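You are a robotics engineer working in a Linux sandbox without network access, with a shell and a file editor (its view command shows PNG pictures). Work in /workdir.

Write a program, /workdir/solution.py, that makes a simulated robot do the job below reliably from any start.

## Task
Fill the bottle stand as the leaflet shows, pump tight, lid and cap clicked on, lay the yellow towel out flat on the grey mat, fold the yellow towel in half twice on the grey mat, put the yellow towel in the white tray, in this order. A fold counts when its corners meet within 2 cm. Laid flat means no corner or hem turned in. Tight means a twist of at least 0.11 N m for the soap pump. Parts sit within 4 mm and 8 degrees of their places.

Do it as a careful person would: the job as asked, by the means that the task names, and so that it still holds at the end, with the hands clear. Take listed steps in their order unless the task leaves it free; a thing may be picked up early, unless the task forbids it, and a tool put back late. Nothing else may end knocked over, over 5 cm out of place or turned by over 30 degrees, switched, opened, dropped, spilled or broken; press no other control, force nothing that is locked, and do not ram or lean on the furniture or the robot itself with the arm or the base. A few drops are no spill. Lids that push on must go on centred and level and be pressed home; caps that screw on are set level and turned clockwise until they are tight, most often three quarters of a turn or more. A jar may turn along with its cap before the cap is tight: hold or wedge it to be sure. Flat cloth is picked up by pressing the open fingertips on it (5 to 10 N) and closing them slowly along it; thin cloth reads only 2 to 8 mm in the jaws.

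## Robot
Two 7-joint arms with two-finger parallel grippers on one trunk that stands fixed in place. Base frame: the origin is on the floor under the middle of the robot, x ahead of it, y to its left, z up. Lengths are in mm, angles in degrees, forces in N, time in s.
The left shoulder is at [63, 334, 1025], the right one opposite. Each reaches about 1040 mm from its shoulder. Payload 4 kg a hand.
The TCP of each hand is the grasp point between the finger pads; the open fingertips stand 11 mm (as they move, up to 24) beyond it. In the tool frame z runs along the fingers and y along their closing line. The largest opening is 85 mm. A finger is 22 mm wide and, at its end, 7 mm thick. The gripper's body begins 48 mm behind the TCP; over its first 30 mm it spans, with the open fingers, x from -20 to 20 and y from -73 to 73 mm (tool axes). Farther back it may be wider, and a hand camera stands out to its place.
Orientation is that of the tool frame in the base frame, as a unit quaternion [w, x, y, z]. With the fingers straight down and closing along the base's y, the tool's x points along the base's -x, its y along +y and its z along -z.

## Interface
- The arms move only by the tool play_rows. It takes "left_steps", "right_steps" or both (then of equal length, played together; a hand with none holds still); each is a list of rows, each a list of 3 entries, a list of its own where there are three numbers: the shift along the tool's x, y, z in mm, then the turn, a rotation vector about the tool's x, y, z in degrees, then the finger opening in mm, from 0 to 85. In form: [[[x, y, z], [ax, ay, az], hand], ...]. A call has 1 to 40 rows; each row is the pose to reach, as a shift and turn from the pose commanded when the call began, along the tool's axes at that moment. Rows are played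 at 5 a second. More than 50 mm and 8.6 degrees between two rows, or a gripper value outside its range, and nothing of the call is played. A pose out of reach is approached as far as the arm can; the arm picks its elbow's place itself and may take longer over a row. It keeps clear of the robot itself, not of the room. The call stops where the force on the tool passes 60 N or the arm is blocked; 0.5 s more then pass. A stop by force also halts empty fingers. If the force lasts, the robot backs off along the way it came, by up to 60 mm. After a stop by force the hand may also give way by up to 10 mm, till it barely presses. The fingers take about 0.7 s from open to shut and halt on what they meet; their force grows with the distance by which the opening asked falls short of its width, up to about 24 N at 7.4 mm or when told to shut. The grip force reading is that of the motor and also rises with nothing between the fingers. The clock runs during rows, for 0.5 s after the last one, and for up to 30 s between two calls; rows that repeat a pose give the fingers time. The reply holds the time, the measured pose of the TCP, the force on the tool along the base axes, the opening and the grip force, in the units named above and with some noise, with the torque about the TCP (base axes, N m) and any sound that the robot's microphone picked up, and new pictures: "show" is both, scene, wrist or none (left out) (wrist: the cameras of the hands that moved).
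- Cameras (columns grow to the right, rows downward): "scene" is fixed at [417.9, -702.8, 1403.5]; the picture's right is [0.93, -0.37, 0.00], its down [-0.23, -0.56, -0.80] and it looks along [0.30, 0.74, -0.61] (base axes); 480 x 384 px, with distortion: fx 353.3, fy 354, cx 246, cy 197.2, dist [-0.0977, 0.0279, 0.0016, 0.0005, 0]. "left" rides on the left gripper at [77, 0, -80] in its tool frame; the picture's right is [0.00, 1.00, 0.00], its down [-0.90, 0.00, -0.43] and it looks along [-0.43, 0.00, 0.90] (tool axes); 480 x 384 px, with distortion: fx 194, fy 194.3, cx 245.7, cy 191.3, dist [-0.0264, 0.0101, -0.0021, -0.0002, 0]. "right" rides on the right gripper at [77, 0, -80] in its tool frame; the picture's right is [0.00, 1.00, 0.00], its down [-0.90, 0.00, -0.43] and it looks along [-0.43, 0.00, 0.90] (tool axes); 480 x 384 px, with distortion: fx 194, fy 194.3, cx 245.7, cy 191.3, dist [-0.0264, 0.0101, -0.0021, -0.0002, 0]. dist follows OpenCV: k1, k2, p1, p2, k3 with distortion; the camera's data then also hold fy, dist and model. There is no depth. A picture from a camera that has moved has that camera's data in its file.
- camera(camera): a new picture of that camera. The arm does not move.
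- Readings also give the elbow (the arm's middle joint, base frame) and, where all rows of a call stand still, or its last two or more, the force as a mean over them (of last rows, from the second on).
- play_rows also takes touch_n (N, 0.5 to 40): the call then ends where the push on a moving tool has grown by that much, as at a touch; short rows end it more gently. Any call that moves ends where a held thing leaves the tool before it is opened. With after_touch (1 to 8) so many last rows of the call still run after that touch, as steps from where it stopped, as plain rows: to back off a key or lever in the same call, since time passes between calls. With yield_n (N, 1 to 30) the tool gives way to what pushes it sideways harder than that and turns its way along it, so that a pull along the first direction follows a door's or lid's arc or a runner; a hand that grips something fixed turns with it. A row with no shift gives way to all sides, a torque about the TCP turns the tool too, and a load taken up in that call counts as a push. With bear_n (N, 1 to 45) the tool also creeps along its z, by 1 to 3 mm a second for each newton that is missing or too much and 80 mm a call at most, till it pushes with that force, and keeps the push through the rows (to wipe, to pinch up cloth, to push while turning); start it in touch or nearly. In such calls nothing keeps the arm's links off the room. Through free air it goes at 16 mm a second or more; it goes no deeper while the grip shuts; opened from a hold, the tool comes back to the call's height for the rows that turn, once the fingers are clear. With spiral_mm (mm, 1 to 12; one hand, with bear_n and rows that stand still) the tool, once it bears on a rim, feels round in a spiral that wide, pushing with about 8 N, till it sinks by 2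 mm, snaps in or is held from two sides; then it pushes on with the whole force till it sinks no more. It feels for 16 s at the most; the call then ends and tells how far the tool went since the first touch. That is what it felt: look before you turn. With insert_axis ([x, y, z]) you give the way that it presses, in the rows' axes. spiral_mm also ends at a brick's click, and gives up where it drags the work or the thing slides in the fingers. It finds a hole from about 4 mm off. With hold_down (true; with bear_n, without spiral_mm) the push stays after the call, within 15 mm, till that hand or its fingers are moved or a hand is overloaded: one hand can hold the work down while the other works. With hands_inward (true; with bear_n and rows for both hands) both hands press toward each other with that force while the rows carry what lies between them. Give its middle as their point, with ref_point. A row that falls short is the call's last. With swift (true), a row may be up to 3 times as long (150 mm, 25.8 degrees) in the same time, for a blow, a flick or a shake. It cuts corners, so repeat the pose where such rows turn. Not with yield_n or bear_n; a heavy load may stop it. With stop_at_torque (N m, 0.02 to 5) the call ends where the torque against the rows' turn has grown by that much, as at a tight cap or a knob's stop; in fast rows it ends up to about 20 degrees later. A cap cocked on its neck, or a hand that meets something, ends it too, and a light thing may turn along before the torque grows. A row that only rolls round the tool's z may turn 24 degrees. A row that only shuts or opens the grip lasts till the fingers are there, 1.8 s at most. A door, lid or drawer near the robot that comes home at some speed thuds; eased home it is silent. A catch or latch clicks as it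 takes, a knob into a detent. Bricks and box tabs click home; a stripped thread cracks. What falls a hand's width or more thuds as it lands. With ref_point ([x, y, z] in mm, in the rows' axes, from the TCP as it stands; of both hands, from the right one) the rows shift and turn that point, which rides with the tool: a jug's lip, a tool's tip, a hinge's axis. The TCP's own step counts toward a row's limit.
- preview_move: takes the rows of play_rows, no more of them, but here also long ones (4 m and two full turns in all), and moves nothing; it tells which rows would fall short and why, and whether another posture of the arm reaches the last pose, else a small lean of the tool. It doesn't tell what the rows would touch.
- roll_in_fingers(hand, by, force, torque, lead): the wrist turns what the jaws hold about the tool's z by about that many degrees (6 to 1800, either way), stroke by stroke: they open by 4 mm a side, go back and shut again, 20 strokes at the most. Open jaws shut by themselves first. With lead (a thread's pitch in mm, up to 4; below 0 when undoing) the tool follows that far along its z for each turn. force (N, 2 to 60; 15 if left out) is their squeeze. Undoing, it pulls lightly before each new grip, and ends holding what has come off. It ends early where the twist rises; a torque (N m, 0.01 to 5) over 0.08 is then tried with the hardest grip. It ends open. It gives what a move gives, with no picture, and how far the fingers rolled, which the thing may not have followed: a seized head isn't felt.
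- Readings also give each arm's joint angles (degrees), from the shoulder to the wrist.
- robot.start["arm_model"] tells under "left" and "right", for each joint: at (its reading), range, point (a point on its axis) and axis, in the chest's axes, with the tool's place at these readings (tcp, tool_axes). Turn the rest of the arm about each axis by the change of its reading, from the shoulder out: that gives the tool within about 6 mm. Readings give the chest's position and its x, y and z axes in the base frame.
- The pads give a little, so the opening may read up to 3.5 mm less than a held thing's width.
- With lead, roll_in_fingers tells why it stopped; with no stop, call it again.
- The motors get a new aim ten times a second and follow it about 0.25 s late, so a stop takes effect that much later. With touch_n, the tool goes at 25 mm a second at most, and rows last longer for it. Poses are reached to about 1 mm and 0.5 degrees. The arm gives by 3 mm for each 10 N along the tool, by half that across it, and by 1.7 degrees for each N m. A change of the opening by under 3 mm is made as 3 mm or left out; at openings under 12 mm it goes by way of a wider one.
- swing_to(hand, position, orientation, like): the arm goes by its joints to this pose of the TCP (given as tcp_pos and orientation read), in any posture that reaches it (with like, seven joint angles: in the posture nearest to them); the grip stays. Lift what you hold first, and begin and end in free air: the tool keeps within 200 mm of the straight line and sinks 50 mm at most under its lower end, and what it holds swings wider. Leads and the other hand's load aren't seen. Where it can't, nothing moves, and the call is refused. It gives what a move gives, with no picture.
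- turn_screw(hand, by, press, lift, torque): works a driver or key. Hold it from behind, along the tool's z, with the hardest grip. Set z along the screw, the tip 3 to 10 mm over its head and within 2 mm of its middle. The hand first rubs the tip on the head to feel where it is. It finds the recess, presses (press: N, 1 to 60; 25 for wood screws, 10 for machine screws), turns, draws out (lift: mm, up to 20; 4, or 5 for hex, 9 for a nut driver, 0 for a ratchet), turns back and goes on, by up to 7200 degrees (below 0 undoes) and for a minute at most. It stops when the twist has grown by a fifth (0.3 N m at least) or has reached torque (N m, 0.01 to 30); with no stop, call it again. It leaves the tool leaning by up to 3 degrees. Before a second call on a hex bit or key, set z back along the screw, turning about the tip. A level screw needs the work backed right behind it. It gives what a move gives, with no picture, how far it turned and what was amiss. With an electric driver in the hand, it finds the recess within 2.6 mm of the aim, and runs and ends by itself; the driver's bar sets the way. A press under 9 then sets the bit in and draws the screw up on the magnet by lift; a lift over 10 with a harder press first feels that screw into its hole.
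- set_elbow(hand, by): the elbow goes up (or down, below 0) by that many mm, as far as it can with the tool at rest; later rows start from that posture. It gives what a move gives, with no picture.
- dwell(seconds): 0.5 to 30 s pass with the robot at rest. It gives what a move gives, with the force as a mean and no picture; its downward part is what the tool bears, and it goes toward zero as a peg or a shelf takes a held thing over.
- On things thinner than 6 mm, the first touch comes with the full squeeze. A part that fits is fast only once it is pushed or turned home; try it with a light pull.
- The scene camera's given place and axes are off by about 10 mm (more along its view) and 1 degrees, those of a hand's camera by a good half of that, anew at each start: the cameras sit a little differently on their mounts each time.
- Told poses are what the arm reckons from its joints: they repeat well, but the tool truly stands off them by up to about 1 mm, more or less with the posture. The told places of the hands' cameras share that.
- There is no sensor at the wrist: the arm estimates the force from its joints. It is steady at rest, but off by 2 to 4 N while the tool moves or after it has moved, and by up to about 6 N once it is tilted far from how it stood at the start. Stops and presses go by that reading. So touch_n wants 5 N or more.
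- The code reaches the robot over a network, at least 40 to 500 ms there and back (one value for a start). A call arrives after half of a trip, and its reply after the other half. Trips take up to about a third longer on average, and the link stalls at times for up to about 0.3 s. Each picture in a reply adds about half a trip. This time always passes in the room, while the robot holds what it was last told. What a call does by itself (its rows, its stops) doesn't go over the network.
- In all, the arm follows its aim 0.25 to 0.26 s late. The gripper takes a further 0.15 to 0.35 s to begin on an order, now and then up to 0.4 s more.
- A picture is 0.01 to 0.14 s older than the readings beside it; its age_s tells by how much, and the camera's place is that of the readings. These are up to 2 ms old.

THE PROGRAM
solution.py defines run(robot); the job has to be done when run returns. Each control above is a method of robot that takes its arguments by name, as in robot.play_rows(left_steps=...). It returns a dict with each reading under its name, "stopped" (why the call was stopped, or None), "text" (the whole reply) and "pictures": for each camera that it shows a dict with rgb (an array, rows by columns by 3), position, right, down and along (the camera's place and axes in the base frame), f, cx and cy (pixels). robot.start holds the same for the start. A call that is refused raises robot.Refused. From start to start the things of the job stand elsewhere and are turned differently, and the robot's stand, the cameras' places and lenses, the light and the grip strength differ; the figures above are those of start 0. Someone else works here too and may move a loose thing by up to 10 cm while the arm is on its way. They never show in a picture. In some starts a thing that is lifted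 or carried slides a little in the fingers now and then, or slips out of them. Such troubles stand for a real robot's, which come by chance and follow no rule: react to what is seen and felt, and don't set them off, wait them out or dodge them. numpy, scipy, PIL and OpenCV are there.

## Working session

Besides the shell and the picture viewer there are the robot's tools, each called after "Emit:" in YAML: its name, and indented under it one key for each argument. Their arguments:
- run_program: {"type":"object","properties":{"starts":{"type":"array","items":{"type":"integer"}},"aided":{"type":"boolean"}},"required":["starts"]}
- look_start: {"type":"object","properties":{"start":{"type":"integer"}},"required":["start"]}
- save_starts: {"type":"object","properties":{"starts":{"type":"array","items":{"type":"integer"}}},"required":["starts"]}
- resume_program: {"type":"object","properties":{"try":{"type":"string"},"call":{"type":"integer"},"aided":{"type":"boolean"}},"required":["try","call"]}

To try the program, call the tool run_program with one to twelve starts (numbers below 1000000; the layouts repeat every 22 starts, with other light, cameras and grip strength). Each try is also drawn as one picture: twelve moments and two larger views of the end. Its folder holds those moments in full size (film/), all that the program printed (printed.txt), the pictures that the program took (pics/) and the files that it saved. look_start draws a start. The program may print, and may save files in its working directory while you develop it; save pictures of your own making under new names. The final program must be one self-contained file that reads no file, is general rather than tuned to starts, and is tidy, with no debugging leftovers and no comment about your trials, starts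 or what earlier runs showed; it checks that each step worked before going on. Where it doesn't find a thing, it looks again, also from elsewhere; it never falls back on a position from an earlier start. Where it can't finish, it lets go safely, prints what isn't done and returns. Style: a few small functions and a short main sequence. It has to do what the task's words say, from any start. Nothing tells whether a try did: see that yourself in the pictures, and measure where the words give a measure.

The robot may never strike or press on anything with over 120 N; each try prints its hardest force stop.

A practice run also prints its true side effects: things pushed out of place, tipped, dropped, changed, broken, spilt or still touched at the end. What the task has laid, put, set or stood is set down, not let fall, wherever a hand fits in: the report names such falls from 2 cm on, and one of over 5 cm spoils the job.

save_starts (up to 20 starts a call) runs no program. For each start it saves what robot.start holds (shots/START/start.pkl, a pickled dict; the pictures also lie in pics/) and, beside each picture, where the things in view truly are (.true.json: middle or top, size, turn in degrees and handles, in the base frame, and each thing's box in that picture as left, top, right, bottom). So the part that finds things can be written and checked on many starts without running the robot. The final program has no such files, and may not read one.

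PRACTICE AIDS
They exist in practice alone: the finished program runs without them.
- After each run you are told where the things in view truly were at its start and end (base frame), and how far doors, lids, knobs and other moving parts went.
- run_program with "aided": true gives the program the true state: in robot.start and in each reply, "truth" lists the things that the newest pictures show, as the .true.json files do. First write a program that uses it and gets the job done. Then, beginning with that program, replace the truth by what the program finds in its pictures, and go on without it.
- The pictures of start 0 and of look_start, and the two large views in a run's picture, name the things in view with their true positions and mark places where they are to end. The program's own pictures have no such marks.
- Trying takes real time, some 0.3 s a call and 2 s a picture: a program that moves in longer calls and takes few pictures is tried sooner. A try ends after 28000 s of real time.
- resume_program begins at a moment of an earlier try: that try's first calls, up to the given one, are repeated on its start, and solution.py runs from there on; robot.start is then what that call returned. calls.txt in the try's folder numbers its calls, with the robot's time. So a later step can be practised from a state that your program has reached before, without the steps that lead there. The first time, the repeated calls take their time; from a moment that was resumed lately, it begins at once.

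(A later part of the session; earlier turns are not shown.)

```bash
cd /workdir; cat dev/m_motion.py; cat dev/devlog.py; cat tools/fb.py
```

```text
# ---------------------------------------------------------------- arms

UPPER_ARM, FOREARM, WRIST = 420.8, 314.4, 309.5


def tip_length(opening):
    """How far the fingertips stand beyond the TCP."""
    return np.sqrt(57.15 ** 2 - (opening / 2 - 5.5) ** 2) - 32.6


@lru_cache(None)
def finger_shape(opening):
    """Points on the outside of one finger and of its knuckle, in tool axes."""
    y, tip, shut = opening / 2, tip_length(opening), 1 - opening / 85
    finger = chain([(11, y, tip - 40), (11, y, tip), (11, y + 7, tip), (11, y + 13, tip - 40)], 5)
    knuckle = chain([(19, 0, -48), (19, 12, -48), (19, y + 2, tip - 44), (11, y + 13, tip - 37), (14, y + 33, tip - 48),
                     (14, 73 - 8 * shut, 24 * shut - 87), (20, 38, -95)], 4)
    return [np.concatenate([part * (x, 1, 1) for x in (-1, 0, 1)]) for part in (finger, knuckle)]


@lru_cache(None)
def hand_shape(opening):
    """Points on the outside of the gripper and its camera, in tool axes."""
    parts = [part * (1, side, 1) for part in finger_shape(opening) for side in (-1, 1)]
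    for spans in (((-55, -30), (-18, 18), (-115, -78)), ((60, 97), (-20, 20), (-115, -80)), ((35, 80), (-45, 45), (-160, -130))):
        parts.append(block(*(np.linspace(*span, 4) for span in spans)))
    return np.concatenate([*parts, drum((38, -78), (42, -120), (46, -170), (46, -220), step=30)])


@lru_cache(None)
def finger_solids(opening):
    return [Solid(part * (1, side, 1)) for part in finger_shape(opening) for side in (-1, 1)]


def hand_points(p, R, opening):
    return p + hand_shape(round(opening)) @ R.T


def insist(stop):
    """Makes trouble of a move that stopped."""
    if stop:
        raise (OutOfReach if stop == "out of reach" else Trouble)(f"a move stopped: {stop}")


class Hand:
    """One arm: where its tool is, what it reads and what it can reach."""

    def __init__(self, rig, name):
        self.rig, self.name = rig, name
        start = rig.reply
        model = start["arm_model"][name]
        self.shoulder = start["chest position"] + np.array(model["point"][1]) @ start["chest axes"]
        self.base_sign = np.sign(model["axis"][0][2])
        self.roll_sign = np.sign(np.dot(model["axis"][6], model["tool_axes"][2]))
        self.opening = min(85.0, self.read("width"))
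        self.p, self.R = self.pose()
        picture = start["pictures"][name]
        self.camera = (picture["position"] - self.p) @ self.R
        self.camera_axes = self.R.T @ np.array([picture[axis] for axis in ("right", "down", "along")]).T
        self.mount, self.gain = np.zeros(6), np.ones(3)
        outward = 15 * np.sign(self.shoulder[1])
        self.rest = self.shoulder + 400 * toward(outward) + 10 * UP, aim(outward, 10)

    def read(self, what):
        return np.array(self.rig.reply[f"{self.name}_{what}"], float)[()]

    def pose(self):
        return self.read("tcp_pos"), Rotation.from_quat(np.roll(self.read("orientation"), -1)).as_matrix()

    def bearing(self, point):
        return heading(point - self.shoulder)

    def posture(self, p, R):
        """Stretch, wrist bend, roll of the last joint, roll of forearm plus tool, and the elbow at its highest."""
        wrist = p - WRIST * R[:, 2]
        stretch = norm(wrist - self.shoulder)
        line = (wrist - self.shoulder) / stretch
        along = min(UPPER_ARM, (stretch ** 2 + UPPER_ARM ** 2 - FOREARM ** 2) / (2 * stretch))
        side = unit([-line[1], line[0], 0])
        elbow = self.shoulder + along * line + np.sqrt(UPPER_ARM ** 2 - along ** 2) * unit(UP - line[2] * line)
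        fore = unit(wrist - elbow)
        hinge = cross(fore, R[:, 2])
        hinge = hinge * np.sign(hinge @ side) + 0.15 * side
        carried = swing_between(fore, R[:, 2]) @ side
        last, whole = (np.degrees(np.arctan2(-v @ R[:, 0], -v @ R[:, 1])) for v in (hinge, carried))
        return stretch, angle_between(fore, R[:, 2]), last, whole, elbow

    def ease(self, p, R, least_bend=0.0):
        """Room to the nearest limit of the arm: 1 is comfortable, under 0 out of reach."""
        stretch, bend, last, whole, _ = self.posture(p, R)
        return min((731 - stretch) / 40, (stretch - 300) / 40, (114 - bend) / 15, 1 + (bend - least_bend) / 20,
                   (170 - max(abs(last), abs(whole))) / 30, 1.0)

    def twisted(self):
        joints = self.read("joint angles")
        return joints[5] < 5 or abs(joints[4]) > 110

    def within_reach(self, p, R):
        """The axes, leant away from the shoulder as far as a stretched arm needs."""
        for tilt in range(0, 60, 2):
            leant = lean(self.bearing(p), tilt) @ R
            if norm(p - WRIST * leant[:, 2] - self.shoulder) < 724:
                break
        return leant

    def spine(self, p, R):
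        """Points along the middle of the arm."""
        return chain([self.shoulder, self.posture(p, R)[4], p - WRIST * R[:, 2], p - 150 * R[:, 2]], 8)

    def line(self, start, end):
        """The straight way between two poses, rolling the way round that the last joint allows, and its turn."""
        (p0, R0), (p1, R1) = start[:2], end[:2]
        tip = turn_of(swing_between(R0[:, 2], R1[:, 2]))
        roll = turn_of((turn(tip) @ R0).T @ R1)[2]

        def at(share):
            return p0 + (p1 - p0) * share, turn(tip * share) @ R0 @ turn(roll * share * UP)

        if abs(roll) + norm(tip) > 20:
            rolls = [self.posture(*at(share))[3] for share in np.linspace(0, 1, 9)]
            roll -= 360 * np.round(np.unwrap(rolls, period=360)[-1] / 360)
        return at, np.hypot(roll, norm(tip))


class Rig:
    """The robot, with its newest readings and moves in the base frame."""

    def __init__(self, robot):
        self.robot, self.reply, self.snaps = robot, robot.start, 0
        self.hands = self.left, self.right = Hand(self, "left"), Hand(self, "right")

    def other(self, hand):
        return self.right if hand is self.left else self.left

    def nearest(self, point):
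        return min(self.hands, key=lambda hand: norm(hand.shoulder - point))

    def play(self, tracks, **options):
        """Plays {hand: [(place, axes, opening), ...]}; tells why it stopped, or None."""
        for first in range(0, max(1, len(next(iter(tracks.values()))) - 1), 39):
            rows = {h.name + "_steps": [[((p - h.p) @ h.R).tolist(), turn_of(h.R.T @ R).tolist(), float(g)]
                                        for p, R, g in track[first:first + 40]] for h, track in tracks.items()}
            try:
                self.reply = self.robot.play_rows(**rows, **options)
            except self.robot.Refused as refusal:
                raise Trouble(f"a move was refused: {refusal}") from refusal
            self.snaps += "snap" in self.reply["text"]
            stop = self.reply["stopped"] or ("out of reach" if "short by" in self.reply["text"] else None)
            for hand, track in tracks.items():
                hand.p, hand.R, hand.opening = *hand.pose(), track[first:first + 40][-1][2]
            if stop:
                return stop
        return None

    def tracks(self, ways, step, swing):
        """Rows through {hand: [(place, axes, opening), ...]}; None keeps a value."""
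        tracks = {hand: [(hand.p, hand.R, hand.opening)] for hand in ways}
        for goals in zip(*ways.values()):
            legs, count = {}, 1
            for hand, goal in zip(ways, goals):
                last = tracks[hand][-1]
                goal = [old if new is None else new for new, old in zip(goal, last)]
                at, turned = hand.line(last, goal)
                legs[hand] = at, goal[2]
                count = max(count, int(np.ceil(max(norm(goal[0] - last[0]) / step, turned / swing))))
            for hand, (at, opening) in legs.items():
                tracks[hand] += [(*at(k / count), opening) for k in range(1, count + 1)]
        return {hand: track[1:] for hand, track in tracks.items()}

    def follow(self, ways, step=40.0, swing=7.0, **options):
        """Moves through way points; any stop is trouble."""
        insist(self.play(self.tracks(ways, step, swing), **options))

    def go(self, hand, p=None, R=None, opening=None, **options):
        self.follow({hand: [(p, R, opening)]}, **options)

    def travel(self, goals, height):
        """Takes {hand: (place, axes, opening)} there through free air at a safe height, and lets the arms settle."""
        ways = {}
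        for hand, (p, R, opening) in goals.items():
            rise, over = at_height(hand.p, max(hand.p[2], height)), at_height(p, max(p[2], height))
            ways[hand] = [(rise, hand.R, None), (over, R, opening), (p, R, None), (p, R, None)]
        tracks = {hand: [(p, hand.within_reach(p, R), g) for p, R, g in track[:-2]] + track[-2:]
                  for hand, track in self.tracks(ways, 75.0, 15.0).items()}
        insist(self.play(tracks, swift=True))

    def fly(self, hand, p, R, opening, height):
        """Takes an empty hand to a pose through free air; by its joints where the straight way would twist the arm."""
        at = hand.line((at_height(hand.p, max(hand.p[2], height)), hand.R), (at_height(p, max(p[2], height)), R))[0]
        if not hand.twisted() and all(hand.ease(q, hand.within_reach(q, axes), 30) > 0 for q, axes in map(at, np.linspace(0.1, 0.9, 9))):
            with suppress(OutOfReach):
                return self.travel({hand: (p, R, opening)}, height)
        rise, over = (at_height(q, max(q[2], height + 60)) for q in (hand.p, p))
        with suppress(OutOfReach):
            self.go(hand, rise, hand.within_reach(rise, hand.R), opening)
        self.swing(hand, over, hand.within_reach(over, R))
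        self.travel({hand: (p, R, opening)}, p[2])

    def feel(self, hand, p, force=6.0):
        """Goes toward a place till the tool touches something; tells how far short it stopped."""
        stop = self.play(self.tracks({hand: [(p, None, None)]}, 5.0, 7.0), touch_n=force)
        if stop and "as much as was asked" not in stop:
            insist(stop)
        return norm(hand.p - p)

    def press(self, hand, force, rows=4):
        """Bears straight down."""
        self.play({hand: [(hand.p, hand.R, hand.opening)] * rows}, bear_n=force, insert_axis=(-UP @ hand.R).tolist())

    def swing(self, hand, p, R):
        """Goes to a pose by the joints, ending with the elbow up; by way of its rest where there is no other."""
        _, bend, last, _, elbow = hand.posture(p, R)
        upper, wrist = elbow - hand.shoulder, p - WRIST * R[:, 2]
        like = [hand.base_sign * heading(upper), angle_between(upper, UP), 0, angle_between(upper, wrist - elbow),
                0, bend, hand.roll_sign * last]
        goal = dict(position=np.asarray(p, float).tolist(), orientation=np.roll(Rotation.from_matrix(R).as_quat(), 1).tolist())
        for attempt in range(4):
            with suppress(self.robot.Refused):
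                self.reply = self.robot.swing_to(hand=hand.name, **goal, **({"like": np.array(like).tolist()} if attempt < 3 else {}))
                hand.p, hand.R = hand.pose()
                return
            with suppress(OutOfReach):
                self.go(hand, hand.rest[0] + 50 * attempt * UP, hand.rest[1])
        raise OutOfReach("the arm finds no way")


# ---- development aids
import os, time, pickle, json, re, traceback
START = int(re.search(r'start(\d+)', os.getcwd()).group(1)) if re.search(r'start(\d+)', os.getcwd()) else -1
_LOG = open('log.txt', 'a') if START >= 0 else None
np.set_printoptions(precision=1, suppress=True, linewidth=200)
def log(*a):
    print(*[round(float(x), 2) if isinstance(x, (float, np.floating)) else x for x in a], file=_LOG, flush=True)
class Spy:
    def __init__(s, robot):
        s._r = robot; s.start = robot.start; s.Refused = robot.Refused; s.n = 0; s.t0 = time.time(); s.last = robot.start; s.truth = robot.start.get('truth'); s.T = {}; s.rig = None
        s.note(s.truth)
    def note(s, truth):
        for t in truth or []: s.T.setdefault(t['name'], {}).update(t)
    def __getattr__(s, name):
        def call(**kw):
            try:
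                r = getattr(s._r, name)(**kw)
            except s.Refused as e:
                log('REFUSED', name, e); raise
            s.n += 1
            if 'time_s' in r: s.last = r
            if r.get('truth') is not None: s.truth = r['truth']; s.note(s.truth)
            hs = [h for h in ('left', 'right') if h + '_steps' in kw or kw.get('hand') == h]
            o = {k: (v if not isinstance(v, list) else np.round(v, 2).tolist()) for k, v in kw.items() if not k.endswith('_steps')}
            msg = f"#{s.n} t={r.get('time_s')} rt={time.time()-s.t0:.0f} {name} {o}"
            if 'time_s' in r:
                for h in hs:
                    msg += f" | {h[0]} n={len(kw.get(h+'_steps',[]))} p={r[h+'_tcp_pos']} w={r[h+'_width']} gf={r[h+'_grip_force']} F={r[h+'_ft_force']} Tz={r[h+'_torque'][2]} q={np.round(r[h+'_joint angles']).astype(int).tolist()}"
            extra = [l for l in r['text'].split('\n') if not re.match(r'(left_|right_|chest|time_s|taken|left joints allow|right joints allow)', l)]
            log(msg, *(['>>', *extra] if extra else []))
            for cam, pic in r['pictures'].items():
                os.makedirs('v', exist_ok=True)
                h = getattr(s.rig, cam, None)
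                pickle.dump({'cam': cam, 'pic': pic, 'state': {k: v for k, v in s.last.items() if k not in ('pictures', 'arm_model', 'truth')}, 'truth': r.get('truth'),
                             'mount': h and h.mount, 'gain': h and h.gain}, open(f'v/{s.n:03d}_{cam}.pkl', 'wb'))
            return r
        return call
    def thing(s, name, key='centre'):
        return next((t for t in s.truth if t['name'] == name and key in t), None)
def report(robot, bench, tag, things=None):
    for t in things or bench.things:
        k = robot.T.get(t.name)
        if k is None or t.p is None: log('TRUTH', tag, t.name, 'missing', t.p, k); continue
        q = t.local(t.points()); c = t.place((q.min(0) + q.max(0)) / 2)
        log('TRUTH', tag, t.name, 'err', c - k['centre'], 'yaw', wrap(heading(t.R[:, 0]) - k['yaw'] - 90), 'true', k['centre'], k['yaw'], k['tilt'])
import sys,json,glob,numpy as np
# fb.py RUN : the story of each start
f=lambda c:str(np.asarray(c).round().astype(int).tolist()).replace(' ','')
for p in sorted(glob.glob(f'/workdir/runs/{sys.argv[1]}_start*/log.txt'),key=lambda p:int(p.split('start')[1].split('/')[0])):
    st=p.split('start')[1].split('/')[0]; w=h=''; out=[]; t=''; print('==',st,end=' ')
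    if len(sys.argv)>2 and st not in sys.argv[2].split(','): continue
    for l in open(p):
        if l.startswith('#') and ' t=' in l and 'None' not in l.split()[1]: t=l.split()[1]
        if l.startswith('PINCH'): w='/'.join(x.split(': ')[1] for x in l.strip()[7:-1].split(', '))
        if l.startswith('HELD'): h='/'.join(x.split(',')[0] for x in l.split('(')[1:])
        if l.startswith('SEEN'): print(l.split()[3][1:] if l.split()[3][0]=='0' else l.split()[3],end=' ')
        if l.startswith('PLAN') and l.split()[1] in('lay','drag','unfold'): print(l.split()[1][0].upper(),end='')
        if l.startswith(('TROUBLE','FAILED')) and 'do not meet' not in l: print('!'+l[8:48].strip(),end=' ')
        if l.startswith(('DONE','TIME','Traceback','UNHANDY')): print(l.strip(),end=' ')
        if l[0]=='F' and l[2]==' ':
            d=json.loads(l[3:]); a=np.array(d['after'])
            if l[1]=='1': b=np.array(d['before']); print(f"\n  F1 {d['v']} #{d['n']} t{d['t']:.0f} w{w} h{h} aim{f(d['aim'])} res{f((a[2:]-a[:2])[:,:2])} got{f(d['got'])} fix{f((a-b)[:2,0])}",end=' ')
            else: print(f"\n  {l[:2]} #{d['n']} t{d['t']:.0f} w{w} S{d['spread']} seen {d['seen']} {f(a[1:,:2])}",'off'+f(d['off']) if l[1]=='T' else '',end=' ')
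    print(t)
```

```bash
cd /workdir; python3 tools/fb.py 034; ls runs | tail -40 | tr '\n' ' '; nproc; free -g
```

```text
== 3 .41 D.99 .50 
  F1 R #79 t162 w5.9/5.2 h5.9/5.2 aim[-2,4] res[[0,11],[-7,8]] got[[1,10],[-8,8]] fix[-2,8] .51 L.84 L1.02 L1.03 .52 
  F1 R #174 t393 w5.6/5.6 h5.6/5.6 aim[-2,8] res[[9,16],[-4,10]] got[[8,17],[3,10]] fix[-5,10] .27 
  FQ #189 t425 w10.5 S11 seen 15 [[11,0],[11,0],[2,-7]]  .25 
  FS #199 t450 w10.5 S13 seen None [[11,0],[13,-1],[6,-10]]  .21 
  FT #214 t481 w14.0 S29 seen 13 [[7,28],[10,24],[-4,21]] off[-4,5] DONE 481.4 t=484.7
== 5 .41 D.80 L1.03 .52 
  F1 N #96 t223 w6.8/4.3 h4.3/4.3 aim[-2,4] res[[8,17],[-8,11]] got[[7,16],[-8,13]] fix[-3,7] .53 L.50 L.44 L.44 L.46 L.42 D.31 D!the fingers missed the towel .31 D!the fingers missed the towel .30 D.54 TIME t=684.1
== 8 .37 D.73 L!a move stopped: stopped in row 12 (left .38 L.89 L1.01 .51 
  F1 S #135 t350 w8.4/6.0 h8.8/4.3 aim[-2,4] res[[1,14],[-2,13]] got[[0,16],[-2,14]] fix[-4,5] .26 
  FQ #150 t384 w7.6 S17 seen 17 [[12,-1],[17,-5],[5,-11]]  .25 
  FS #160 t410 w7.6 S18 seen None [[12,-1],[17,-7],[6,-11]]  .18 
  FT #175 t444 w18.1 S47 seen 12 [[-13,45],[-8,41],[-19,38]] off[-2,-6] DONE 444.2 t=448.1
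== 10 .38 D1.00 .50 
  F1 S #80 t168 w6.4/4.4 h4.4/4.0 aim[-2,4] res[[-1,11],[-6,8]] got[[0,12],[-8,8]] fix[-5,6] .51 L.43 L.50 L.58 L.99 L1.02 .51 
  F1 S #216 t492 w6.4/5.9 h6.4/5.9 aim[-2,8] res[[6,12],[-9,9]] got[[7,12],[-8,10]] fix[0,7] .52 L1.01 TIME t=567.0
== 13 .37 D.99 .50 
  F1 N #79 t171 w4.9/4.9 h4.9/4.9 aim[-2,4] res[[-1,8],[2,2]] got[[1,8],[5,4]] fix[-1,7] .51 L1.01 .50 
  F1 N #130 t290 w4.3/4.9 h4.3/4.3 aim[-2,4] res[[-4,9],[4,11]] got[[-2,12],[7,10]] fix[-1,7] .25 
  FQ #145 t324 w7.3 S19 seen 17 [[10,6],[19,1],[7,5]]  .24 
  FS #155 t349 w7.3 S19 seen None [[10,4],[19,-2],[7,1]]  .16 
  FT #170 t382 w19.2 S18 seen 12 [[5,0],[12,-7],[-5,-5]] off[-5,7] DONE 382.0 t=385.7
== 16 .37 D.86 L1.02 .51 
  F1 R #96 t211 w5.9/3.8 h5.9/3.8 aim[-2,4] res[[10,14],[7,8]] got[[10,13],[6,8]] fix[1,2] .52 L1.01 .50 
  F1 R #145 t328 w3.8/2.8 h3.8/2.4 aim[-5,4] res[[-15,9],[-4,-6]] got[[-14,12],[-7,-5]] fix[0,1] .51 L.87 L1.02 .52 
  F1 R #217 t500 w3.8/4.5 h3.8/3.8 aim[0,7] res[[6,2],[31,-2]] got[[2,16],[1,14]] fix[0,-24] .25 
  FQ #232 t533 w8.0 S33 seen 25 [[-2,31],[4,33],[-14,24]]  .26 U.27 D.52 L.53 L.84 TIME t=697.3
== 18 .43 D.98 !the fingers missed a layer of the towel .99 L!a move stopped: stopped in row 9 (left h .60 D.39 D.48 D.25 D.42 D.30 D.44 D.42 D.55 L.95 L1.00 L1.02 TIME t=548.1
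== 21 .38 D.80 L1.00 L1.02 L1.03 .55 
  F1 R #114 t278 w5.1/3.9 h5.1/3.9 aim[-2,4] res[[57,37],[11,33]] got[[8,14],[1,11]] fix[-46,-6] .29 
  FQ #129 t315 w7.0 S52 seen 39 [[33,13],[17,10],[32,-39]]  .30 U.54 L.40 D.48 L.56 L.88 TIME t=533.4
== 25 .41 D.99 .50 
  F1 N #80 t164 w3.9/4.5 h3.9/4.5 aim[-2,4] res[[2,13],[-8,8]] got[[4,12],[-8,7]] fix[-5,7] .52 L1.01 .50 
  F1 N #130 t274 w8.1/3.9 h8.1/2.8 aim[-3,8] res[[-10,12],[-10,4]] got[[-10,14],[-13,3]] fix[0,6] .51 L.90 L1.01 L1.02 .51 
  F1 N #226 t501 w3.9/4.5 h3.9/4.5 aim[1,14] res[[10,16],[-5,10]] got[[9,15],[-5,21]] fix[0,12] .53 L.47 D.49 D.58 L.86 TIME t=673.6
== 32 .37 D1.00 .50 
  F1 S #80 t164 w5.5/6.1 h5.5/4.8 aim[-2,4] res[[19,19],[12,13]] got[[20,20],[11,5]] fix[-22,2] .51 L.93 L1.04 .51 
  F1 S #148 t317 w5.5/4.8 h5.5/4.0 aim[-8,2] res[[0,12],[-4,4]] got[[0,14],[-3,4]] fix[-8,3] .27 
  FQ #163 t351 w7.2 S17 seen 13 [[4,-4],[16,4],[8,5]]  .25 
  FS #173 t376 w7.2 S18 seen None [[5,-4],[18,3],[12,2]]  .20 
  FT #188 t408 w15.2 S16 seen 19 [[-4,-3],[5,6],[-11,10]] off[-1,-7] .21 U.24 D.35 L.38 L.42 L.51 L.55 TIME t=689.4
== 35 .38 D.99 .51 
  F1 R #79 t169 w4.4/7.2 h4.4/6.8 aim[-2,4] res[[38,30],[8,19]] got[[33,27],[5,3]] fix[-32,4] .52 L!a move stopped: stopped in row 14 (right .33 D.28 D.45 D.52 D.48 D.57 D.47 D.53 D.41 D.37 D.37 L.76 TIME t=633.2
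== 54 .37 D1.00 .50 
  F1 N #79 t184 w5.3/5.0 h5.3/5.0 aim[-2,4] res[[8,13],[1,8]] got[[9,11],[3,7]] fix[2,7] .25 
  FQ #94 t221 w9.9 S15 seen 17 [[7,0],[14,6],[4,-2]]  .24 
  FS #104 t248 w9.9 S17 seen None [[8,1],[16,7],[7,-2]]  .20 
  FT #119 t283 w17.2 S13 seen 14 [[3,0],[3,6],[-9,4]] off[0,2] DONE 283.4 t=287.6
031_start35 031_start5 031_start54 031_start8 032_start10 032_start13 032_start16 032_start18 032_start21 032_start25 032_start3 032_start32 032_start35 032_start5 032_start54 032_start8 033_start10 033_start13 033_start16 033_start18 033_start21 033_start25 033_start3 033_start32 033_start35 033_start5 033_start54 033_start8 034_start10 034_start13 034_start16 034_start18 034_start21 034_start25 034_start3 034_start32 034_start35 034_start5 034_start54 034_start8 2
               total        used        free      shared  buff/cache   available
Mem:               3           0           3           0           0           3
Swap:              0           0           0
```

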